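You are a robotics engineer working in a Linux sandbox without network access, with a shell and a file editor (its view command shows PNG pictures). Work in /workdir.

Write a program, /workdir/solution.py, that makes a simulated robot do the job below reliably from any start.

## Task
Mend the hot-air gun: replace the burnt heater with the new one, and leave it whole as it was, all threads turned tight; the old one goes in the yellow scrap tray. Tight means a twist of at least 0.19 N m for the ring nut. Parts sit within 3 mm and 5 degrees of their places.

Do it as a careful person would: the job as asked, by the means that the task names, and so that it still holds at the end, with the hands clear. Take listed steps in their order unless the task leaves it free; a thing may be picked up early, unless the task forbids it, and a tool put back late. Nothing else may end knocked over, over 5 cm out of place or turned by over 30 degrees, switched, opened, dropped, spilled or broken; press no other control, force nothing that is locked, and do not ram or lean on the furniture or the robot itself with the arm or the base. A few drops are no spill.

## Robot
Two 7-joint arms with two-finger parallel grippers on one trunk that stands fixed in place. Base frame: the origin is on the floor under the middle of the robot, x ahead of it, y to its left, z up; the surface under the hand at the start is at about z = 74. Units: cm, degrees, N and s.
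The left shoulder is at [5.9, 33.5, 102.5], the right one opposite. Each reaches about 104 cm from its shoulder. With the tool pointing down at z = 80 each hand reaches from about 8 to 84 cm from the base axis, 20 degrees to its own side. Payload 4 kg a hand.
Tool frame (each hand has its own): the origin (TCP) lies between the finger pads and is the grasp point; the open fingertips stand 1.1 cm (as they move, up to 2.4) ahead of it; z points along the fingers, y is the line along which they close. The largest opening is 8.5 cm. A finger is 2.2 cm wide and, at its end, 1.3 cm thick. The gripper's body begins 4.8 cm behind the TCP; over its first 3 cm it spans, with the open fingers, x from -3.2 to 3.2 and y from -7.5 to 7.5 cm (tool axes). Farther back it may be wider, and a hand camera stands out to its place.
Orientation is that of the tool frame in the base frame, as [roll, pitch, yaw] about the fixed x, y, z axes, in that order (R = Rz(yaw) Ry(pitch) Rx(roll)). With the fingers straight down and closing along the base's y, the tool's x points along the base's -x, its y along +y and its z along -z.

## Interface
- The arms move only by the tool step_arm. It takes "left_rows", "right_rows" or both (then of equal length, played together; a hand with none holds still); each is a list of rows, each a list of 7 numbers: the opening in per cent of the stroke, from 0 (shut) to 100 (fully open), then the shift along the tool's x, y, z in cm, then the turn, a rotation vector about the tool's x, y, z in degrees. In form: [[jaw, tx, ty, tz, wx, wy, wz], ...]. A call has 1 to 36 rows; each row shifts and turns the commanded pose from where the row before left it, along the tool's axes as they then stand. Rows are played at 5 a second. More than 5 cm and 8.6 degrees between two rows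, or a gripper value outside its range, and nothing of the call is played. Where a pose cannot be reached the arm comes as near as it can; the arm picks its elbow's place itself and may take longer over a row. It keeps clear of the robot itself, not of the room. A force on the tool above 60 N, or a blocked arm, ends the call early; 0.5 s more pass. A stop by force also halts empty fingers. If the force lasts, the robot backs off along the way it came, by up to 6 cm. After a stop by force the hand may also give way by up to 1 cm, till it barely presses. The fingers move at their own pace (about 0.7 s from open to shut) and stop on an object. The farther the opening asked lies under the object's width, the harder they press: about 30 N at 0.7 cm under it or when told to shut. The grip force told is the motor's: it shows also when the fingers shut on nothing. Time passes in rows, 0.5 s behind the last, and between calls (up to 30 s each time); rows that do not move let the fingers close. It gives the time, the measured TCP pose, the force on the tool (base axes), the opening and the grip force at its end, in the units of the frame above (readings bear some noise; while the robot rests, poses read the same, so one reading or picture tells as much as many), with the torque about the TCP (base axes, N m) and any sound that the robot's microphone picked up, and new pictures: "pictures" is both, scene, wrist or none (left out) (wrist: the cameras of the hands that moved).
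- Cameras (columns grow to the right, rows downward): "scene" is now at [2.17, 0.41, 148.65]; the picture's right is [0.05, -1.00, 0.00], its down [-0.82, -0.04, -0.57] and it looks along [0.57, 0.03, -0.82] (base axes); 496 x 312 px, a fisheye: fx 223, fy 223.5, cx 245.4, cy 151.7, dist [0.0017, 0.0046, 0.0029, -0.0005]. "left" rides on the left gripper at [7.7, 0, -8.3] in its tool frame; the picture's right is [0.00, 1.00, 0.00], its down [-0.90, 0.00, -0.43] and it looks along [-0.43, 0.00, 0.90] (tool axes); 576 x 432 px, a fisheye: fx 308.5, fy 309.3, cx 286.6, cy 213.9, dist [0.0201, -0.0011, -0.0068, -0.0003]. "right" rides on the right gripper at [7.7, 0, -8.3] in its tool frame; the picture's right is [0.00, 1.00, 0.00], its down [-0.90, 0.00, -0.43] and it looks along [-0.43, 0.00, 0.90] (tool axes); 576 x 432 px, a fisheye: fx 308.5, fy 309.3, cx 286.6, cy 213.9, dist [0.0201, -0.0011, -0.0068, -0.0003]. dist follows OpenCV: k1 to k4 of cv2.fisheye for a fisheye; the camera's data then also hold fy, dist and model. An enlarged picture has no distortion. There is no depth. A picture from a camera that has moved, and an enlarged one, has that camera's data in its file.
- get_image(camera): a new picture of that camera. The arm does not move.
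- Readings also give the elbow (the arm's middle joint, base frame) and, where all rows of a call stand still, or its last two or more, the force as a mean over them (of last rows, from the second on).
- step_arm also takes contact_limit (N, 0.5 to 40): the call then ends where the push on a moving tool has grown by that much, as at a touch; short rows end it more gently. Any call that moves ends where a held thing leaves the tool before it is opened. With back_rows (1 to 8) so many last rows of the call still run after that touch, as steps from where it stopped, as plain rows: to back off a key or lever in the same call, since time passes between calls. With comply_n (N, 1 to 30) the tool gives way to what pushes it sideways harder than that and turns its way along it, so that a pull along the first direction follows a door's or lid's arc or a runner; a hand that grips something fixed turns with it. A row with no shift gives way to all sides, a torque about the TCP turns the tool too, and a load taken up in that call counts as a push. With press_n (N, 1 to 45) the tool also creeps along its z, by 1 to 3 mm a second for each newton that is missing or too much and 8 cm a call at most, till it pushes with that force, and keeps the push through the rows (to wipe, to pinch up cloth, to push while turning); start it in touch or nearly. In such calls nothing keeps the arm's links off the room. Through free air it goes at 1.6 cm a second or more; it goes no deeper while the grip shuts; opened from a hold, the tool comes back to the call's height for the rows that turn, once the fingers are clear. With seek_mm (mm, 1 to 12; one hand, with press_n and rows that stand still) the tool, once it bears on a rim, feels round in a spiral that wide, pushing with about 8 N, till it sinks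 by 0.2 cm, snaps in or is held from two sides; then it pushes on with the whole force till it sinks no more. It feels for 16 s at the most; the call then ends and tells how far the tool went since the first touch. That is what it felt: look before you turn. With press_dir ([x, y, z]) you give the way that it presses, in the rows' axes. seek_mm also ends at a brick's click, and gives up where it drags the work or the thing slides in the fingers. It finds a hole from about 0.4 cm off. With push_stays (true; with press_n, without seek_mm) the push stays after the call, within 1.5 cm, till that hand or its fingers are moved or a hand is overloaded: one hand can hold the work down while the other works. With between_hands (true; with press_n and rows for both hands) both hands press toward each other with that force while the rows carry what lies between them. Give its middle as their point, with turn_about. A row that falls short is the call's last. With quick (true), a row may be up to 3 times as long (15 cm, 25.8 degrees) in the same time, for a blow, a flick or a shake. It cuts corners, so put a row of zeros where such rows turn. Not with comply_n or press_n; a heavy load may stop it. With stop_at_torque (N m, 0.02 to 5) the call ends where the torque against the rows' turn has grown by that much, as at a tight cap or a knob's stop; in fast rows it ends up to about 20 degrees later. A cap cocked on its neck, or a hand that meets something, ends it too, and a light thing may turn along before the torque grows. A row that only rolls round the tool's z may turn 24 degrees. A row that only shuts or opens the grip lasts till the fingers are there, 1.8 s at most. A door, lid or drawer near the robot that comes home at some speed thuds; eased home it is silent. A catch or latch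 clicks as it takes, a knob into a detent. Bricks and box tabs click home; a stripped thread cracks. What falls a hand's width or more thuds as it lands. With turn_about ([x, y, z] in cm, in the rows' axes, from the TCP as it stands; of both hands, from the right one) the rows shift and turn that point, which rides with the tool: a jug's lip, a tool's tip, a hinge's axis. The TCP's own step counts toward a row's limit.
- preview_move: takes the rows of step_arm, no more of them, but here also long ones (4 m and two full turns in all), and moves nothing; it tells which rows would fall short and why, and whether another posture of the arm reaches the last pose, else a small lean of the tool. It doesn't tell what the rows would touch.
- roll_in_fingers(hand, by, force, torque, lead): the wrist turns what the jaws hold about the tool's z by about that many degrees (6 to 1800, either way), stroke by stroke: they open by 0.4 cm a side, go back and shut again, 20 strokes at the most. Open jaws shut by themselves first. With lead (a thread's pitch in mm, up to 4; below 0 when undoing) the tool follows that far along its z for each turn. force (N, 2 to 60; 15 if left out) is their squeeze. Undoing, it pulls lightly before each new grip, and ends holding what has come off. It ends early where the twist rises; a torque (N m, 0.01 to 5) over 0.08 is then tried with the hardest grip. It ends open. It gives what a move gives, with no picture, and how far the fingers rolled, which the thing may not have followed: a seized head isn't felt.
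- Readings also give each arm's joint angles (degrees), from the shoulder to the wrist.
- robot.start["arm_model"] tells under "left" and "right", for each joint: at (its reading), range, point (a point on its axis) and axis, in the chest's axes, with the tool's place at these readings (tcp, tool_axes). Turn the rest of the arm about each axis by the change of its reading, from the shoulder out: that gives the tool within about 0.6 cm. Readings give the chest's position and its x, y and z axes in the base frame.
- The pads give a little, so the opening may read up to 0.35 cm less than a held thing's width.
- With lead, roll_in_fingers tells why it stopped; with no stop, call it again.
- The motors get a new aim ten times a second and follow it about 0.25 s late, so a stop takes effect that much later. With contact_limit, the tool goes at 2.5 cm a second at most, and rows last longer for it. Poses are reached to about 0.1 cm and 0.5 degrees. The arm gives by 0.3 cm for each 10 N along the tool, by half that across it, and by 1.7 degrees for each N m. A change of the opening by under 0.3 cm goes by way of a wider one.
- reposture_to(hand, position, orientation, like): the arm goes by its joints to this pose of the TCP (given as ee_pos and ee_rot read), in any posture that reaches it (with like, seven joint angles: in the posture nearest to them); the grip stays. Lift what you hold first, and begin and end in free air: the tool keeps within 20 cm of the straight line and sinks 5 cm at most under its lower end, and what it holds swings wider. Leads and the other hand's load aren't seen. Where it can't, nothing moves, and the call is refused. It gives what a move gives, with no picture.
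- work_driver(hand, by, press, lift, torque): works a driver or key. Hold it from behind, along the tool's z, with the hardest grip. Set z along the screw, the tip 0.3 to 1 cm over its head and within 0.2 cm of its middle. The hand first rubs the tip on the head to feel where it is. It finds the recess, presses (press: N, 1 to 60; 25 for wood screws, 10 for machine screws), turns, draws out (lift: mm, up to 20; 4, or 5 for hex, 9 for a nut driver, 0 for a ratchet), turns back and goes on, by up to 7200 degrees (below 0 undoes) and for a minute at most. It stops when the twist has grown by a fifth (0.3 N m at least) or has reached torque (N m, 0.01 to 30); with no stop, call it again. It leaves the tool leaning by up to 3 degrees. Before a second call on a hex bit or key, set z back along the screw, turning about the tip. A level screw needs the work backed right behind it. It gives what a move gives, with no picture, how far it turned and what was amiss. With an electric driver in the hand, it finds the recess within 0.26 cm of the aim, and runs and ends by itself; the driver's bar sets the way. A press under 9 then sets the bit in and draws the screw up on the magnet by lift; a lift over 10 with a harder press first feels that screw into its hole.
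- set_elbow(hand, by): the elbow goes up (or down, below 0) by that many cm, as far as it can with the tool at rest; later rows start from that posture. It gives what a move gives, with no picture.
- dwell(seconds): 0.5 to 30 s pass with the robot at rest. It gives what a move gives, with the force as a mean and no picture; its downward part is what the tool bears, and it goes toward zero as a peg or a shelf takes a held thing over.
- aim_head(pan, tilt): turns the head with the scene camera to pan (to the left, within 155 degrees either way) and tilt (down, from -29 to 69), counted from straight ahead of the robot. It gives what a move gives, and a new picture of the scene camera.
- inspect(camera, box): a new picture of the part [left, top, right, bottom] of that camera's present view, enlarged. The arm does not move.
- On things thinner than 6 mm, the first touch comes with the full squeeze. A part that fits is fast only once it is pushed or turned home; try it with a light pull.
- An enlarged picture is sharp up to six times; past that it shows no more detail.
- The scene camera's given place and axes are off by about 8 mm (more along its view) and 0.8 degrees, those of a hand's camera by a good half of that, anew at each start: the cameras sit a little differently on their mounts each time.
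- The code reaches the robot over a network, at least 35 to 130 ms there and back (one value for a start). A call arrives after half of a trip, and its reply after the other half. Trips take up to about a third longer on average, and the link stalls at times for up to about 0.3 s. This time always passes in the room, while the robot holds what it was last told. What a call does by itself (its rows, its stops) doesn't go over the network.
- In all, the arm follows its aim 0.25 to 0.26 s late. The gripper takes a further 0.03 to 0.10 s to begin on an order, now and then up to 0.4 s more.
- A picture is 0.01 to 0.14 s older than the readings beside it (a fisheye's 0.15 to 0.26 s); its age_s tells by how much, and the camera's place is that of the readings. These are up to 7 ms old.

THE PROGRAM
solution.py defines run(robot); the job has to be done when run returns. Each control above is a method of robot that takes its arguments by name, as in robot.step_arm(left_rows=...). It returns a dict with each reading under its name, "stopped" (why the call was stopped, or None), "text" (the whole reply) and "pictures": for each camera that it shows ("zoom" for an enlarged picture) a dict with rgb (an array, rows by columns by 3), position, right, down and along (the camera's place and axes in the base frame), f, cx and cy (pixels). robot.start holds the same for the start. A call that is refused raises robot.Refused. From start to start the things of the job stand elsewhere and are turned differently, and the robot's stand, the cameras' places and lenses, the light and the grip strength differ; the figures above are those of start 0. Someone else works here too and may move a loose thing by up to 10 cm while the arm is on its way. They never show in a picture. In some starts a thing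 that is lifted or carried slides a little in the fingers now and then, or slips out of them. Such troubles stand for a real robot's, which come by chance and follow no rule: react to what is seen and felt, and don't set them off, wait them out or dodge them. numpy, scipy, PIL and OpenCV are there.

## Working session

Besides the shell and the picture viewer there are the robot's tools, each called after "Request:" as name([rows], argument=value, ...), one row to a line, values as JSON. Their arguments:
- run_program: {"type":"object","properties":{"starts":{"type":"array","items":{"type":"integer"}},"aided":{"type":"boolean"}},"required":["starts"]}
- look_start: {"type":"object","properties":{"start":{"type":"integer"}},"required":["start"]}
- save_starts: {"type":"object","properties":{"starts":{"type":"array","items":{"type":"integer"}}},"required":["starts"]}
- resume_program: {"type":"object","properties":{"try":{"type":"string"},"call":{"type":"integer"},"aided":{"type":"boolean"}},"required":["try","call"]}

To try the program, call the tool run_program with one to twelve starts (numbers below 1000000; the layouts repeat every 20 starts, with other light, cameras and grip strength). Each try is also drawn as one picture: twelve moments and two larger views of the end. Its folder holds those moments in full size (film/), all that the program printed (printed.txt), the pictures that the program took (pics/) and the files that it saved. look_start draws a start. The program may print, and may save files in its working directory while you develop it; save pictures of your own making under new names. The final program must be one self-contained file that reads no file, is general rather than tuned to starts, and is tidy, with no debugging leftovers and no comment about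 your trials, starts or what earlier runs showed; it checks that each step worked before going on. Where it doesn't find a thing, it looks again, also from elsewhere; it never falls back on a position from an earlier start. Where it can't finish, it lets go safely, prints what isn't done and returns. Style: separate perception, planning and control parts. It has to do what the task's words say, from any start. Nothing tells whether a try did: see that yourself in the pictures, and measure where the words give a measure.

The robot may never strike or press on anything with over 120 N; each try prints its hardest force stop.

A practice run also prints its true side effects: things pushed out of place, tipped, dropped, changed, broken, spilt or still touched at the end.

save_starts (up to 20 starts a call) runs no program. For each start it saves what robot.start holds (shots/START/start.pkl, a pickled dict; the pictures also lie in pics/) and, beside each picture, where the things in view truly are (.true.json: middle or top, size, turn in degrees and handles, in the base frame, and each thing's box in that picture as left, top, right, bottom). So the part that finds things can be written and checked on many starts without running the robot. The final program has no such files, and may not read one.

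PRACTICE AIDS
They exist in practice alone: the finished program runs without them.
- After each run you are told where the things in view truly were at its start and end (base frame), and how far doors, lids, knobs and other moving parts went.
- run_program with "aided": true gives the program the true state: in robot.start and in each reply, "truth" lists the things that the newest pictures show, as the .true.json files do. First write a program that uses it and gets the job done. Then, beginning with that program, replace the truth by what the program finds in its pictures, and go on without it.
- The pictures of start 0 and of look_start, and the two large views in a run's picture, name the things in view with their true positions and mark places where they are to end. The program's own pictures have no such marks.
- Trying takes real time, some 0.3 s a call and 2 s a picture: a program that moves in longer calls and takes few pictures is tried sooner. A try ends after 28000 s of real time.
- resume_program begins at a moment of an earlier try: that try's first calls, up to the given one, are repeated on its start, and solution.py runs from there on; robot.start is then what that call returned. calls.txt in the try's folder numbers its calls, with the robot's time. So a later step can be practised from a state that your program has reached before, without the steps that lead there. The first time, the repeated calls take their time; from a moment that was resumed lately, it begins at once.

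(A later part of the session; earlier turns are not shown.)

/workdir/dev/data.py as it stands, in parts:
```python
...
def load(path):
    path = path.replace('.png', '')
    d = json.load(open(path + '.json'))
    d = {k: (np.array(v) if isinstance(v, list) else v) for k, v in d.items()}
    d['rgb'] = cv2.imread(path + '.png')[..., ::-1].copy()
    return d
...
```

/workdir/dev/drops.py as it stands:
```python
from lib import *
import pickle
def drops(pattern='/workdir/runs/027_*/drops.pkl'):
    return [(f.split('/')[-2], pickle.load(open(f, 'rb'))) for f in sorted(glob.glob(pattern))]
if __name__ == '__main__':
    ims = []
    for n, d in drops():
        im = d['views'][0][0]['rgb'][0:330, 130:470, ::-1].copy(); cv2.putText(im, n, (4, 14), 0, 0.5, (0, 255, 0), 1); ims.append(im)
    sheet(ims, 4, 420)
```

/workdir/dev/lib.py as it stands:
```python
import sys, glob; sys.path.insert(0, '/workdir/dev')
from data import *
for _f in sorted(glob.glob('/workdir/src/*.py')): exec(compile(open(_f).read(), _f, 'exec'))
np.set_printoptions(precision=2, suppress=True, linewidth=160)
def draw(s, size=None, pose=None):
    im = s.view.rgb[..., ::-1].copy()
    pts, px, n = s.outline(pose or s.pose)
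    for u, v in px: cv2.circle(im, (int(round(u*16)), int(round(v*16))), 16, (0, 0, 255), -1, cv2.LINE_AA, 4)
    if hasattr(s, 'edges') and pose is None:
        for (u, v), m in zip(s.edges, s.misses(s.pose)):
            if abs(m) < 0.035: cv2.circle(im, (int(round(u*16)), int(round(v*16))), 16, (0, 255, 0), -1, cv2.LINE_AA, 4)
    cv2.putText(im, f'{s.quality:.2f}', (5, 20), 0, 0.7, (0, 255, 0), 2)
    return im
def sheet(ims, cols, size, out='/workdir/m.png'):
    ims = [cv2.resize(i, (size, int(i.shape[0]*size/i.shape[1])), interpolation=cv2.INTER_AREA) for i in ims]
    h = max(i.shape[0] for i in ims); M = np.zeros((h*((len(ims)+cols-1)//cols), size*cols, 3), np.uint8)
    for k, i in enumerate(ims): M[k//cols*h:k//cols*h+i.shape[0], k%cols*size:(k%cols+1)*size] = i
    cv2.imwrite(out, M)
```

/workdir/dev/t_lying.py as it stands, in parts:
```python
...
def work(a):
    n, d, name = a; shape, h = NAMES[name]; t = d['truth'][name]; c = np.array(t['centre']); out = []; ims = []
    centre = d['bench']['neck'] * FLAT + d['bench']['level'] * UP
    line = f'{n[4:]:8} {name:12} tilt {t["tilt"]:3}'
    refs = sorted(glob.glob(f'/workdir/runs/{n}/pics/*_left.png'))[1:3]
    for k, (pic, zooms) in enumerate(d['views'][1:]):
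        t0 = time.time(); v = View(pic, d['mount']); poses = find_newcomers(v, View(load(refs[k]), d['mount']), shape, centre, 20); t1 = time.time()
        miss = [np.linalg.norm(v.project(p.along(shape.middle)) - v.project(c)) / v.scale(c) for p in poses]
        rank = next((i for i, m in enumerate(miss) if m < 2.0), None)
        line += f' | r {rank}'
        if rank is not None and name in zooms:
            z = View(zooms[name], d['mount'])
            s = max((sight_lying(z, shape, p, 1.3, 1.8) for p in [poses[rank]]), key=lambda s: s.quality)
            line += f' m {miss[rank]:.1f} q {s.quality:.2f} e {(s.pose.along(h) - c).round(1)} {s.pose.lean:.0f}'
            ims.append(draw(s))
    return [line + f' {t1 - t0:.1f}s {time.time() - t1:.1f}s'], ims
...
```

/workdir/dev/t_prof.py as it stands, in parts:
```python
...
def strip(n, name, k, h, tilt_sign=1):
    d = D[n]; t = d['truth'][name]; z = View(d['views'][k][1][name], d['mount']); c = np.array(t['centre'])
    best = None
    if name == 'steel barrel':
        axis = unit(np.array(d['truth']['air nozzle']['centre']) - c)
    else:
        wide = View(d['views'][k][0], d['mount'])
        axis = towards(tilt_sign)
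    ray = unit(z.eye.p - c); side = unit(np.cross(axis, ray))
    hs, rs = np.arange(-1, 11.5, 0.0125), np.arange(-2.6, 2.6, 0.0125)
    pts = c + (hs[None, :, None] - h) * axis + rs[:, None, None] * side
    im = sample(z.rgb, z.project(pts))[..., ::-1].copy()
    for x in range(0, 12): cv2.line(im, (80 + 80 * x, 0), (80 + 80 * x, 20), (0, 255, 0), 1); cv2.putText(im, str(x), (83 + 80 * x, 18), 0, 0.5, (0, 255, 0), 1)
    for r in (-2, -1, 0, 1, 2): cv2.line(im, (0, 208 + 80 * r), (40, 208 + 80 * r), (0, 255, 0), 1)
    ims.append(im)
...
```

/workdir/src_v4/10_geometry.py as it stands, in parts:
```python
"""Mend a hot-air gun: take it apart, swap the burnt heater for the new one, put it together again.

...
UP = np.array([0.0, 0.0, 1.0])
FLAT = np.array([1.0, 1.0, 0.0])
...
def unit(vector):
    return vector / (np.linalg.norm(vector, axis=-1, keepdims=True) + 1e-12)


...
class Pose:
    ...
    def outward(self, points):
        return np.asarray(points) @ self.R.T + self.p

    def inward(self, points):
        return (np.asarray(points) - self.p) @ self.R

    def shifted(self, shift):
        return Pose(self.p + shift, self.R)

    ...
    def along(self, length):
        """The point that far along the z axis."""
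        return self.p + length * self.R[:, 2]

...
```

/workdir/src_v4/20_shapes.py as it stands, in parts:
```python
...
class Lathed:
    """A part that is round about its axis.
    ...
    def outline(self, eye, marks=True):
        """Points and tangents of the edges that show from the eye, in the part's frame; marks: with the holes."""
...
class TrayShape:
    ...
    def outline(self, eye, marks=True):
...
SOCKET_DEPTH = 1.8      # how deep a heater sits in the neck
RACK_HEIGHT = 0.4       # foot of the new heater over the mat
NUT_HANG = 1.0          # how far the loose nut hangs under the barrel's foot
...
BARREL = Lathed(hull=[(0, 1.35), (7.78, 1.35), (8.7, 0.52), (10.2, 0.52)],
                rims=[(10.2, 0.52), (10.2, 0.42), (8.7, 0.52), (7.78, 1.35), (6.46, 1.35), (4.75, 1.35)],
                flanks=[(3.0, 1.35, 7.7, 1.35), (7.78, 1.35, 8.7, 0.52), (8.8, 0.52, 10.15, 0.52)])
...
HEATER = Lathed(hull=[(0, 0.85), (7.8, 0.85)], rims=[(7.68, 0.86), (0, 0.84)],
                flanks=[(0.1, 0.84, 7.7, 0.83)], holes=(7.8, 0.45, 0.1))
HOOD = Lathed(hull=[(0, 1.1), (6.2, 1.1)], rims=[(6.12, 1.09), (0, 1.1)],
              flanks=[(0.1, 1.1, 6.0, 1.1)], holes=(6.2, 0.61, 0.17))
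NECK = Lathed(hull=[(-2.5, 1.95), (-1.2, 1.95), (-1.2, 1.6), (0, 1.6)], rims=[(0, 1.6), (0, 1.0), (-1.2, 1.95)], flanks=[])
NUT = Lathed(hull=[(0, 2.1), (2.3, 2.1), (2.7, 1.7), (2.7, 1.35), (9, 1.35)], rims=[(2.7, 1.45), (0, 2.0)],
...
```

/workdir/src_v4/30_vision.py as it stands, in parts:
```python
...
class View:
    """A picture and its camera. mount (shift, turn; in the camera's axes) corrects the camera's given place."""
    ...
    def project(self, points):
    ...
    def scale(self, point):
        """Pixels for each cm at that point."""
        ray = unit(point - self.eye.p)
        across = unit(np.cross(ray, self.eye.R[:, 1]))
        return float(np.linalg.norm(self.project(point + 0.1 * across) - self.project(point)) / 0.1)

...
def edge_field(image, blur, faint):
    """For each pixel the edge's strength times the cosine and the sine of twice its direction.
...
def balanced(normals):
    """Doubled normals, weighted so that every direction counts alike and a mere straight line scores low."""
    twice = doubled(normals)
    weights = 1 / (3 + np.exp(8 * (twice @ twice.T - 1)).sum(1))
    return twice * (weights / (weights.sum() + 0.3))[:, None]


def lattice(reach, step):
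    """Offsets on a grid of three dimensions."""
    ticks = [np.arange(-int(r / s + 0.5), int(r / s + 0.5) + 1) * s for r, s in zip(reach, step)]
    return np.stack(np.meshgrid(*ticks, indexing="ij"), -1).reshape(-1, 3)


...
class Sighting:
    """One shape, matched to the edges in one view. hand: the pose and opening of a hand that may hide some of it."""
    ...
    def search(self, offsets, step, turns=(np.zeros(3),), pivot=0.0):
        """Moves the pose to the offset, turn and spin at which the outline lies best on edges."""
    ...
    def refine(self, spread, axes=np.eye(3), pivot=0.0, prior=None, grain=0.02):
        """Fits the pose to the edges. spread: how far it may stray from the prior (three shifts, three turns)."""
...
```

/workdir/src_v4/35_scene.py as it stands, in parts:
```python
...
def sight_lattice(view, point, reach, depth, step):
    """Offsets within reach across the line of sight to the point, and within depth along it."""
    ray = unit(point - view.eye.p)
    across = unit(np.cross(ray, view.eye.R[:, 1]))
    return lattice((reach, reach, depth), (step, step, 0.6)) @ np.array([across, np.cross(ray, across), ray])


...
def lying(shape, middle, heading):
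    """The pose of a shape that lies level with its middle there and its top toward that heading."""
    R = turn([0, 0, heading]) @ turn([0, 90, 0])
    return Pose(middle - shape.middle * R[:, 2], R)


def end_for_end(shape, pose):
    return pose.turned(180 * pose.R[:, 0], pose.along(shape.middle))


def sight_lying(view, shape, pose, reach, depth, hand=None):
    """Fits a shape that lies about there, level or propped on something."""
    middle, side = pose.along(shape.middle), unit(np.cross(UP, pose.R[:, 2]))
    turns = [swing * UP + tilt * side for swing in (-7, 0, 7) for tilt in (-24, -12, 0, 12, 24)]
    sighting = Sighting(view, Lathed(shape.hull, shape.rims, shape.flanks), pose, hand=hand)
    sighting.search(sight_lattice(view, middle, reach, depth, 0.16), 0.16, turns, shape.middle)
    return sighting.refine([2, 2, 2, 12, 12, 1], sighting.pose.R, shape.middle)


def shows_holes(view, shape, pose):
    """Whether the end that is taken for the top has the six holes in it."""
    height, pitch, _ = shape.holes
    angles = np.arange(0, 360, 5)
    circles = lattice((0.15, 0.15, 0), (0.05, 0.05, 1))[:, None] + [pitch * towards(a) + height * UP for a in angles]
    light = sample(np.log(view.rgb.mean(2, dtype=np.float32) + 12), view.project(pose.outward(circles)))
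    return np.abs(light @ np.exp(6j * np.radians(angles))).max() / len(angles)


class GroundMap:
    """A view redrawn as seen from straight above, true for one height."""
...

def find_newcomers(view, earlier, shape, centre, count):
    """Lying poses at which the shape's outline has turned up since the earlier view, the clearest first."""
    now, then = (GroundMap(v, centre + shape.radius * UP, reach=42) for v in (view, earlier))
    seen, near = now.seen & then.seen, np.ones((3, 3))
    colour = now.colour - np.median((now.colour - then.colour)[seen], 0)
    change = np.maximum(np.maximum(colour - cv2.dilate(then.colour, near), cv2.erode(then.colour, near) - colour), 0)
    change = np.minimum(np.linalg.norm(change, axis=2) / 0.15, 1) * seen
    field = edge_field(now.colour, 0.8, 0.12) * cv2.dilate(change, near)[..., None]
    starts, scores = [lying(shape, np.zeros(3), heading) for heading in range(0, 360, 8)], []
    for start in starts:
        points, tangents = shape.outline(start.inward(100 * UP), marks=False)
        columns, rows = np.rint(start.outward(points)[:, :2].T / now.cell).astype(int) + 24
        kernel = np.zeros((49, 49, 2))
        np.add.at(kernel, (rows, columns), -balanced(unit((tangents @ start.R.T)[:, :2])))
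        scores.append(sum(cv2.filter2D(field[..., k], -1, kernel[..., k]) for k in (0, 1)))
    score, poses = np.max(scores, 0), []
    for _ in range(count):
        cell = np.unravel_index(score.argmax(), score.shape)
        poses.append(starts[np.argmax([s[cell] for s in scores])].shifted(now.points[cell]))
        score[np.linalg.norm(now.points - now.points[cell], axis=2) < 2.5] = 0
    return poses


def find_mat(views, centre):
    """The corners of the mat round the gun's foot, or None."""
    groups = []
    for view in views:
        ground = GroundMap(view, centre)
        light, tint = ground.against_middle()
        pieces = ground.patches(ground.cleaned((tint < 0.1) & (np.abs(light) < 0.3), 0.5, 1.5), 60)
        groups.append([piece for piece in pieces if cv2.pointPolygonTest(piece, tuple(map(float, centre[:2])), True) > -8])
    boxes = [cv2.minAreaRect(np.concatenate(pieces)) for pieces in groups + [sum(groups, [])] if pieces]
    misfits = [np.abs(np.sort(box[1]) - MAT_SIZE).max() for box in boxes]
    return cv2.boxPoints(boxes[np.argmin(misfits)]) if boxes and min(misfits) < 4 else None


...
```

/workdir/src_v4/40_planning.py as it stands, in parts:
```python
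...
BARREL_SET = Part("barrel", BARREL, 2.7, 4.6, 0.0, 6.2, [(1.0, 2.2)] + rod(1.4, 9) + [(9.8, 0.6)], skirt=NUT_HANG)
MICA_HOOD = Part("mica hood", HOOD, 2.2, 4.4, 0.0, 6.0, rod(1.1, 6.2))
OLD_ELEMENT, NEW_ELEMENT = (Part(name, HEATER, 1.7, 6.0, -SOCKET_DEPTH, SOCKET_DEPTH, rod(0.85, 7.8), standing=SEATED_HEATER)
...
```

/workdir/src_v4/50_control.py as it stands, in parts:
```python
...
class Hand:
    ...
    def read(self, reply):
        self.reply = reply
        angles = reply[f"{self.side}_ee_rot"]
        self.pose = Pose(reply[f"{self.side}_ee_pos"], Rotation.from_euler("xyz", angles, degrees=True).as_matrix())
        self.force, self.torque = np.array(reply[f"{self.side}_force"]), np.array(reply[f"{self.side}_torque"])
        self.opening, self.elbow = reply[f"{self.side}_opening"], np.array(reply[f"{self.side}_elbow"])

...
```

View /workdir/m.png

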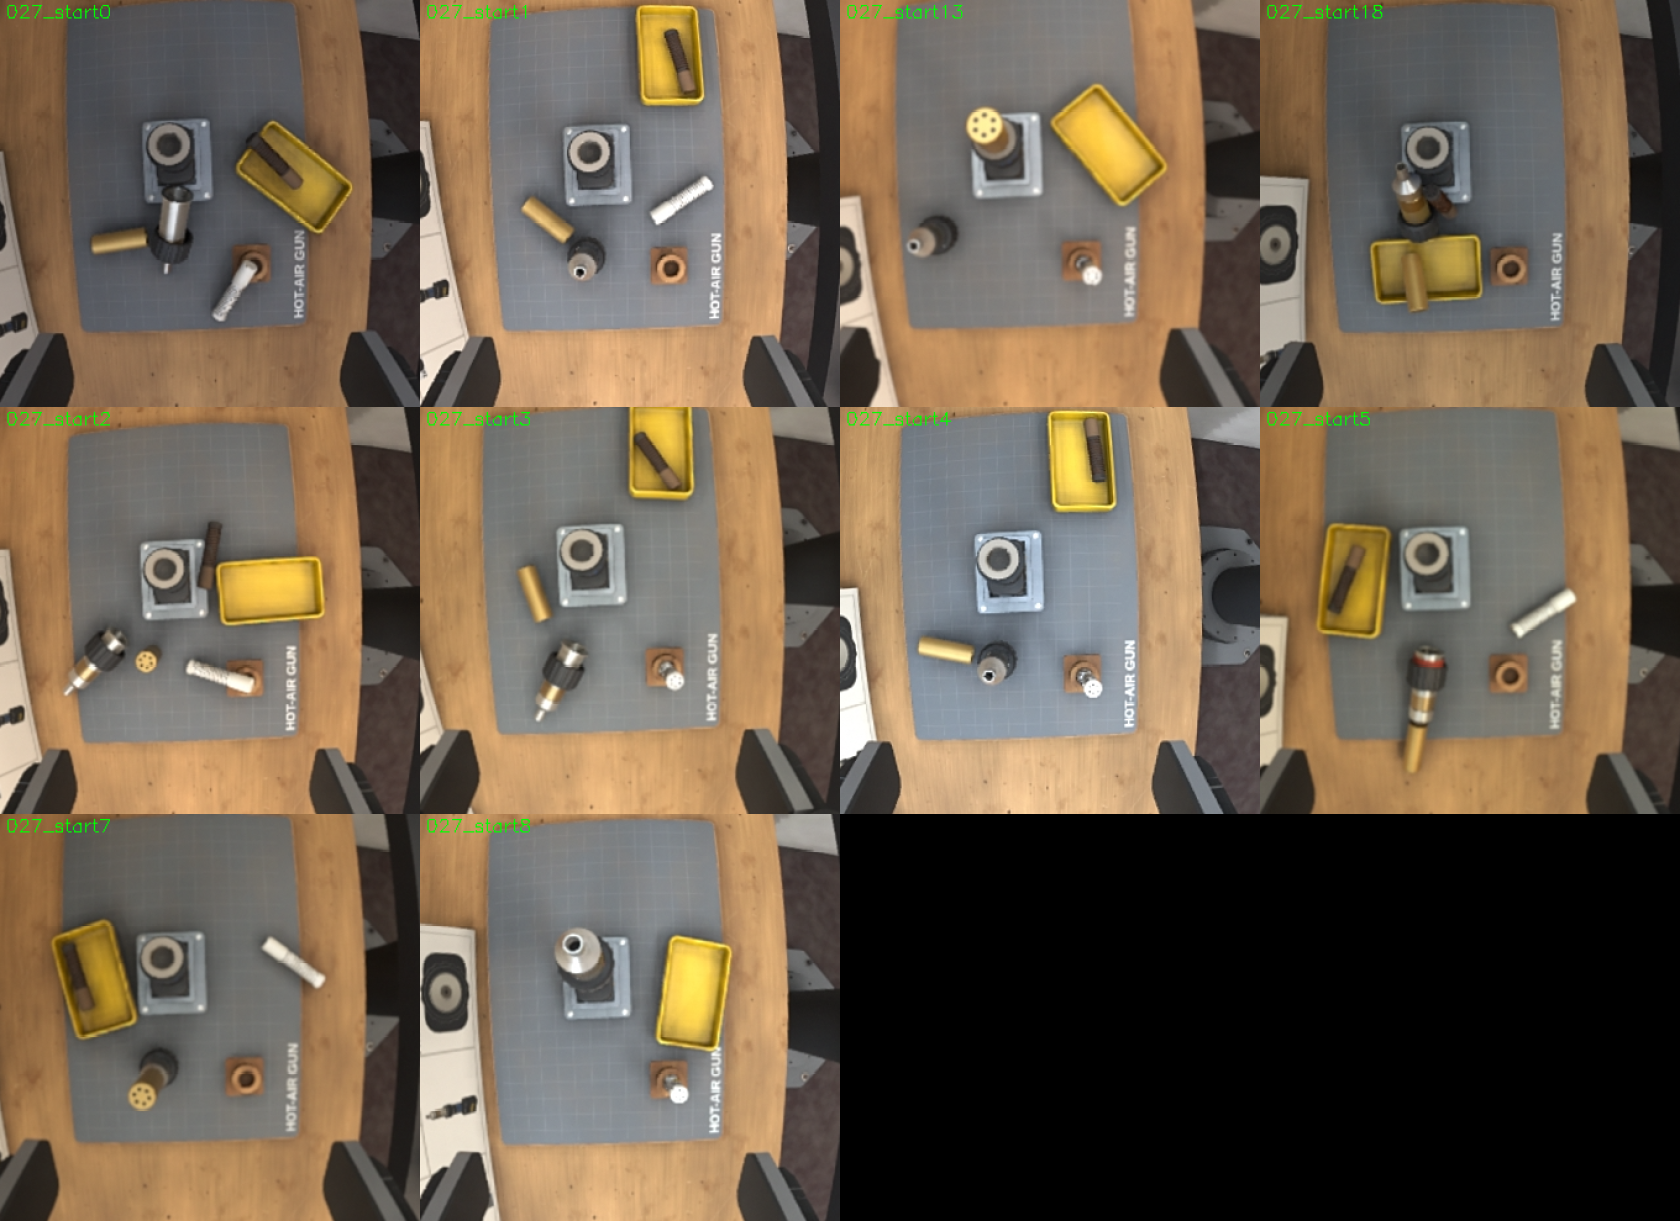

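```bash
cd /workdir/dev; cat > t_rank.py <<'EOF'
from drops import *
import time, multiprocessing as mp
LB = Lathed(hull=[(0, 1.35), (1.7, 1.35), (1.7, 2.1), (4.2, 2.1), (4.2, 1.35), (7.78, 1.35), (8.7, 0.52), (10.2, 0.52)], rims=[(10.2, 0.52), (7.78, 1.35), (6.46, 1.35), (4.75, 1.35)],
            flanks=[(1.9, 2.12, 4.0, 2.12), (4.75, 1.35, 7.7, 1.35), (7.78, 1.35, 8.7, 0.52), (8.8, 0.52, 10.15, 0.52)])
NAMES = {'steel barrel': (LB, 3.85, 1.3), 'mica hood': (HOOD, 3.1, 1.1), 'burnt heater': (HEATER, 3.9, 0.85), 'new heater': (HEATER, 3.9, 0.85)}
def cands(view, shape, centre, count, r, blur, faint):
    ground = GroundMap(view, centre + r * UP, reach=42)
    field = edge_field(ground.colour, blur, faint) * cv2.erode(ground.seen.astype(np.uint8), np.ones((7, 7)))[..., None]
    starts, scores = [lying(shape, np.zeros(3), heading) for heading in range(0, 360, 8)], []
    for start in starts:
        points, tangents = shape.outline(start.inward(100 * UP), marks=False)
        columns, rows = np.rint(start.outward(points)[:, :2].T / ground.cell).astype(int) + 24
        kernel = np.zeros((49, 49, 2))
        np.add.at(kernel, (rows, columns), -balanced(unit((tangents @ start.R.T)[:, :2])))
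        scores.append(sum(cv2.filter2D(field[..., k], -1, kernel[..., k]) for k in (0, 1)))
    score, poses = np.max(scores, 0), []
    for _ in range(count):
        cell = np.unravel_index(score.argmax(), score.shape)
        poses.append(starts[np.argmax([s[cell] for s in scores])].shifted(ground.points[cell]))
        score[np.linalg.norm(ground.points - ground.points[cell], axis=2) < 2.5] = 0
    return poses
def work(a):
    n, d, name = a; shape, h, r = NAMES[name]; t = d['truth'][name]; c = np.array(t['centre'])
    centre = d['bench']['neck'] * FLAT + d['bench']['level'] * UP
    line = f'{n[4:]:8} {name:12} tilt {t["tilt"]:3}'
    for blur, faint in ((0.8, 0.12), (0.8, 0.25), (1.2, 0.2)):
        line += ' |'
        for k, (pic, zooms) in enumerate(d['views']):
            v = View(pic, d['mount']); poses = cands(v, shape, centre, 30, r, blur, faint)
            miss = [np.linalg.norm(v.project(p.along(h)) - v.project(c)) / v.scale(c) for p in poses]
            line += f' {next((i for i, m in enumerate(miss) if m < 1.5), "-"):>2}'
    return line
if __name__ == '__main__':
    jobs = [(n, d, name) for name in NAMES for n, d in drops() if d['truth'].get(name, {}).get('tilt', 0) > 20]
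    with mp.Pool(2) as p: print('\n'.join(p.map(work, jobs)))
EOF
time python3 t_rank.py
```

```text
start0   steel barrel tilt 121 |  -  -  - |  -  -  - |  -  -  -
start18  steel barrel tilt  36 |  - 15  2 |  -  -  0 |  -  -  -
start2   steel barrel tilt  99 | 17 10 18 |  - 15  - |  -  -  -
start3   steel barrel tilt 101 |  -  -  1 |  -  -  - |  -  - 10
start5   steel barrel tilt  99 |  - 17  - |  - 12  - |  - 13  -
start0   mica hood    tilt  90 |  0  1  0 |  2  2  0 |  2  1  0
start1   mica hood    tilt  90 |  0  3  0 |  2  3  0 |  0  2  0
start18  mica hood    tilt  65 |  -  - 13 |  -  -  - |  -  - 15
start3   mica hood    tilt  90 |  6 12  5 | 16  -  7 |  8 12  6
start4   mica hood    tilt  90 |  5  1  1 |  5  3  5 |  5  3  4
start5   mica hood    tilt  99 | 13  5  6 | 26 14 15 | 16 11 16
start0   burnt heater tilt  72 |  1  1  1 |  2  3  3 |  4  4  4
start1   burnt heater tilt  90 |  2  8  6 |  4  7  5 |  3  6  6
start18  burnt heater tilt  21 |  3 11 27 |  2  8  6 |  2  8  3
start2   burnt heater tilt  96 |  6 19 14 |  6 24 18 |  6 23 18
start3   burnt heater tilt  90 |  4  5  5 |  2  5  5 |  4  8  3
start4   burnt heater tilt  90 | 15 10 11 | 18 10 10 | 12  9 12
start5   burnt heater tilt  90 | 14  -  - | 25  -  - | 14  -  -
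start7   burnt heater tilt  90 | 16 14 20 | 17 10  9 | 20 13 19
start0   new heater   tilt 110 |  0  2  0 |  0  2  0 |  0  1  0
start1   new heater   tilt  90 |  7  4  8 |  5  1  7 |  8  7 10
start18  new heater   tilt  90 |  -  -  - |  -  -  - |  -  -  -
start2   new heater   tilt 112 |  7  2  - |  5  2 13 |  7  5  -
start5   new heater   tilt  90 |  2  5  5 |  3  4  4 |  4  6  5
start7   new heater   tilt  90 |  2  1  2 |  1  1  2 |  3  1  3
real	3m21.046s
user	6m1.306s
sys	0m9.591s
```

```bash
cd /workdir/dev; cat > t_change.py <<'EOF'
from drops import *
NAMES = {'steel barrel': 3.85, 'mica hood': 3.1, 'burnt heater': 3.9, 'new heater': 3.9}
def change_of(view, earlier, centre):
    now, then = (GroundMap(v, centre + UP, reach=42) for v in (view, earlier))
    seen, near = now.seen & then.seen, np.ones((3, 3))
    colour = now.colour - np.median((now.colour - then.colour)[seen], 0)
    change = np.maximum(np.maximum(colour - cv2.dilate(then.colour, near), cv2.erode(then.colour, near) - colour), 0)
    return now, np.minimum(np.linalg.norm(change, axis=2) / 0.3, 1) * seen
ims = []
for n, d in drops()[:6]:
    centre = d['bench']['neck'] * FLAT + d['bench']['level'] * UP
    refs = sorted(glob.glob(f'/workdir/runs/{n}/pics/*_left.png'))[1:3]
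    k = 0
    v = View(d['views'][1 + k][0], d['mount'])
    now, ch = change_of(v, View(load(refs[k]), d['mount']), centre)
    ims += [np.clip(np.exp(now.colour) - 12, 0, 255).astype(np.uint8)[..., ::-1], np.dstack([(ch * 255).astype(np.uint8)] * 3)]
sheet(ims, 4, 400)
EOF
python3 t_change.py
```

```text
(no output)
```

View /workdir/m.png

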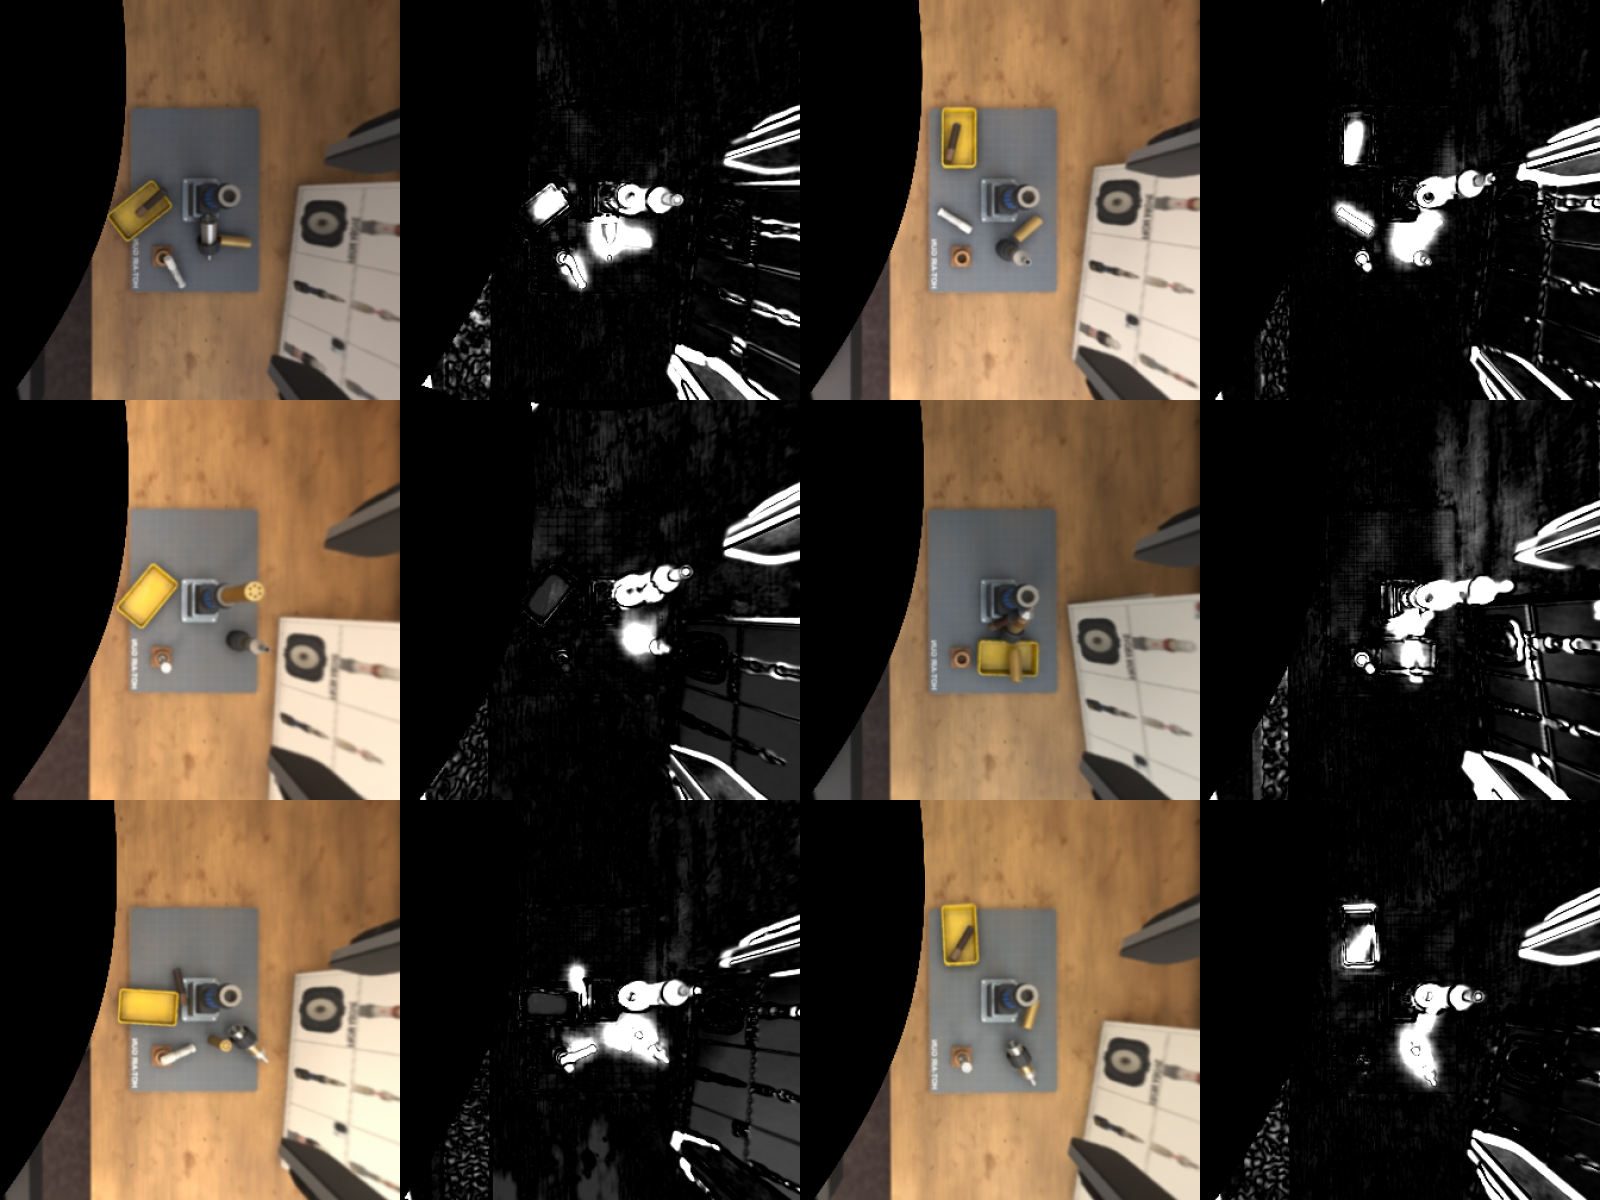

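```bash
cd /workdir; python3 - <<'EOF'
import re
p='src/35_scene.py'; s=open(p).read()
a=s.index('def sight_lying('); b=s.index('def shows_holes(')
s=s[:a]+'''def sight_lying(view, shape, pose, reach, depth, hand=None):
    """Fits a shape that lies about there, level or propped on something."""
    middle, side = pose.along(shape.middle), unit(np.cross(UP, pose.R[:, 2]))
    turns = [swing * UP + tilt * side for swing in (-6, 0, 6) for tilt in range(-24, 25, 8)]
    sighting = Sighting(view, shape, pose, hand=hand)
    sighting.search(sight_lattice(view, middle, reach, depth, 0.14), 0.14, turns, shape.middle)
    return sighting.refine([1, 1, 1, 8, 8, 1], sighting.pose.R, shape.middle, grain=0.04)


def find_lying(view, shape, spot):
    """Fits a shape that lies somewhere round that spot, whichever way it points."""
    rough = Sighting(view, shape, lying(shape, spot, 0))
    rough.search(lattice((3.6, 3.6, 0), (0.2, 0.2, 1)), 0.2, [heading * UP for heading in range(0, 360, 8)], shape.middle)
    ends = [rough.pose, end_for_end(shape, rough.pose)]
    return max((sight_lying(view, shape, pose, 1.2, 1.2) for pose in ends), key=lambda sighting: sighting.quality)


'''+s[b:]
a=s.index('def find_newcomers('); b=s.index('def find_mat(')
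s=s[:a]+'''def find_changes(view, earlier, centre, count=12):
    """Spots, level with centre, at which the bench looks other than in the earlier view; the plainest first."""
    now, then = (GroundMap(v, centre, reach=42) for v in (view, earlier))
    seen, near = now.seen & then.seen, np.ones((3, 3))
    colour = now.colour - np.median((now.colour - then.colour)[seen], 0)
    change = np.maximum(np.maximum(colour - cv2.dilate(then.colour, near), cv2.erode(then.colour, near) - colour), 0)
    change = cv2.GaussianBlur(np.minimum(np.linalg.norm(change, axis=2), 0.8) * seen, (0, 0), 1 / now.cell)
    spots = []
    while len(spots) < count and change.max() > 0.08:
        spots.append(now.points[np.unravel_index(change.argmax(), change.shape)])
        change[np.linalg.norm(now.points - spots[-1], axis=2) < 4] = 0
    return spots


'''+s[b:]
open(p,'w').write(s)
p='src/20_shapes.py'; s=open(p).read()
s=s.replace('''NECK = Lathed(''','''LYING_BARREL = Lathed(hull=BARREL.hull, rims=[(10.2, 0.52), (8.7, 0.52), (7.78, 1.35), (6.46, 1.35)],
                      flanks=[(4.7, 1.35, 7.7, 1.35)] + BARREL.flanks[1:])
LYING_HEATER = Lathed(hull=HEATER.hull, rims=[(7.77, 0.85), (0.03, 0.85)], flanks=[(0.1, 0.85, 7.7, 0.83)])
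LYING_HOOD = Lathed(hull=HOOD.hull, rims=[(6.17, 1.1), (0.03, 1.1)], flanks=[(0.1, 1.1, 6.1, 1.1)])
NECK = Lathed(''')
open(p,'w').write(s)
EOF
cd dev; cat > t_lying.py <<'EOF'
from drops import *
import time, multiprocessing as mp
NAMES = {'steel barrel': (LYING_BARREL, 3.85, 1.35), 'mica hood': (LYING_HOOD, 3.1, 1.1), 'burnt heater': (LYING_HEATER, 3.9, .85), 'new heater': (LYING_HEATER, 3.9, .85)}
def work(a):
    n, d, name = a; shape, h, r = NAMES[name]; t = d['truth'][name]; c = np.array(t['centre']); ims = []; S = []
    level = d['bench']['level']; rng = np.random.default_rng(1)
    line = f'{n[4:]:8} {name:12} tilt {t["tilt"]:3}'
    for k, (pic, zooms) in enumerate(d['views']):
        if name not in zooms: continue
        t0 = time.time(); z = View(zooms[name], d['mount'])
        s = find_lying(z, shape, c * FLAT + (level + r) * UP + rng.uniform(-2, 2, 3) * FLAT)
        line += f' | q {s.quality:.2f} e {(s.pose.along(h) - c).round(1)} {s.pose.lean:.0f}'
        ims.append(draw(s)); S.append(s)
    return [line + f' {time.time() - t0:.1f}s'], ims
if __name__ == '__main__':
    cv2.setNumThreads(1)
    jobs = [(n, d, name) for name in NAMES for n, d in drops() if d['truth'].get(name, {}).get('tilt', 0) > 20 and (len(sys.argv) < 2 or sys.argv[1] in name)]
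    with mp.Pool(2) as p: res = p.map(work, jobs)
    for o, _ in res: print('\n'.join(o))
    sheet([i for _, ims in res for i in ims][:72], 9, 200)
EOF
export OMP_NUM_THREADS=1 OPENBLAS_NUM_THREADS=1; time python3 t_lying.py
```

```text
start0   steel barrel tilt 121 | q 0.29 e [4.2 4.5 0. ] 91 | q 0.34 e [-0.4 -0.6 -2.2] 117 | q 0.36 e [-2.7 -0.8  0. ] 112 5.0s
start18  steel barrel tilt  36 | q 0.37 e [ 3.8  6.6 -2.1] 119 | q 0.45 e [-1.3 -0.7 -1.5] 115 | q 0.48 e [ 0.1 -2.5 -3.1] 113 5.1s
start2   steel barrel tilt  99 | q 0.86 e [ 0.4  0.2 -0.6] 102 | q 0.84 e [-0.2 -0.1  0.6] 105 | q 0.78 e [ 0.2  0.2 -0.3] 102 4.7s
start3   steel barrel tilt 101 | q 0.66 e [-0.2  0.1  0.5] 112 | q 0.79 e [-0.   0.3 -0.1] 107 | q 0.38 e [-1.4 -3.   0.7] 107 4.5s
start5   steel barrel tilt  99 | q 0.74 e [-0.   0.5 -1.2] 102 | q 0.87 e [-0.   0.5 -0.5] 102 | q 0.33 e [ 2.8  0.5 -1. ] 117 5.2s
start0   mica hood    tilt  90 | q 0.92 e [-0.   0.1 -0.1] 91 | q 0.88 e [ 0.2  0.1 -0.3] 92 | q 0.92 e [-0.1  0.   0.2] 88 4.4s
start1   mica hood    tilt  90 | q 0.89 e [-0.  -0.1  0. ] 92 | q 0.93 e [ 0.   0.  -0.2] 93 | q 0.84 e [ 0.1 -0.3  1.9] 106 4.5s
start18  mica hood    tilt  65 | q 0.48 e [ 2.8 -1.7 -0.3] 102 | q 0.52 e [ 1.8 -1.4  0.3] 97 | q 0.50 e [ 2.6 -1.2 -1.5] 106 3.4s
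start3   mica hood    tilt  90 | q 0.90 e [-0.2 -0.   0. ] 90 | q 0.53 e [ 1.9 -4.  -2.5] 68 | q 0.89 e [-0. -0.  0.] 90 4.0s
start4   mica hood    tilt  90 | q 0.91 e [-0.1  0.1 -0.1] 91 | q 0.87 e [ 0.1  0.1 -0.3] 92 | q 0.94 e [-0.1 -0.   0.1] 92 3.8s
start5   mica hood    tilt  99 | q 0.89 e [ 0.   0.1 -0.7] 82 | q 0.52 e [-0.5 -3.1  0.5] 95 | q 0.90 e [ 0.2  0.1 -0.5] 83 3.9s
start0   burnt heater tilt  72 | q 0.86 e [-0.2  0.  -0.7] 76 | q 0.68 e [-0.1  0.1 -0.1] 118 | q 0.86 e [-0.4 -0.1 -0.8] 76 4.3s
start1   burnt heater tilt  90 | q 0.59 e [-0.2  0.1  0.1] 82 | q 0.79 e [-0.3  0.4 -0.8] 98 | q 0.69 e [0.1 0.3 0.4] 94 4.2s
start18  burnt heater tilt  21 | q 0.37 e [ 0.2  5.1 -0.9] 74 | q 0.46 e [ 3.1 -2.  -3. ] 71 | q 0.37 e [ 0.5 -3.8 -4.9] 78 3.4s
start2   burnt heater tilt  96 | q 0.69 e [0.1 0.  0. ] 87 | q 0.42 e [ 3.3  2.3 -1.2] 120 | q 0.23 e [ 1.6 -0.8 -0.6] 111 4.1s
start3   burnt heater tilt  90 | q 0.57 e [0.1 0.7 1.6] 84 | q 0.74 e [-0.2 -0.  -0.5] 88 | q 0.50 e [ 1.5  0.2 -0.9] 86 3.4s
start4   burnt heater tilt  90 | q 0.81 e [-0.  -0.6 -0.7] 82 | q 0.81 e [ 0.2 -0.7 -0.8] 82 | q 0.67 e [ 0.1 -0.3  0.1] 97 4.5s
start5   burnt heater tilt  90 | q 0.80 e [-0.3 -0.1  0.3] 113 | q 0.55 e [ 1.5  2.2 -1.3] 92 | q 0.52 e [1.1 2.1 0.6] 111 4.4s
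start7   burnt heater tilt  90 | q 0.69 e [0.1 0.3 0.2] 92 | q 0.83 e [0.1 0.2 0.1] 86 | q 0.61 e [-0.   0.3  0.8] 86 4.4s
start0   new heater   tilt 110 | q 0.77 e [-0.2  0.4 -0.9] 72 | q 0.78 e [ 0.2  0.4 -1.1] 108 | q 0.74 e [-0.3  0.2 -0.5] 109 4.2s
start1   new heater   tilt  90 | q 0.79 e [-0.1  0.   0.4] 88 | q 0.85 e [-0.3 -0.   0.8] 85 | q 0.71 e [0.3 0.1 0.6] 85 4.3s
start18  new heater   tilt  90 | q 0.00 e [-4.7 -0.1 75.5] 66 | q 0.00 e [-0.3 -2.8 75.2] 66 | q 0.00 e [-3.3 -3.7 76.8] 66 4.6s
start2   new heater   tilt 112 | q 0.80 e [-0.1 -0.1  0.3] 77 | q 0.74 e [ 0.2  0.3 -1.4] 108 | q 0.70 e [0.  0.1 0.2] 74 4.3s
start5   new heater   tilt  90 | q 0.82 e [-0.  -0.   0.4] 91 | q 0.82 e [-0.3  0.1  0.7] 94 | q 0.74 e [0.2 0.1 0.2] 90 4.8s
start7   new heater   tilt  90 | q 0.66 e [0.2 0.1 0.6] 89 | q 0.72 e [0.1 0.  0.4] 87 | q 0.69 e [-0.  -0.  -0.3] 87 4.1s
real	2m49.926s
user	5m12.825s
sys	0m8.045s
```

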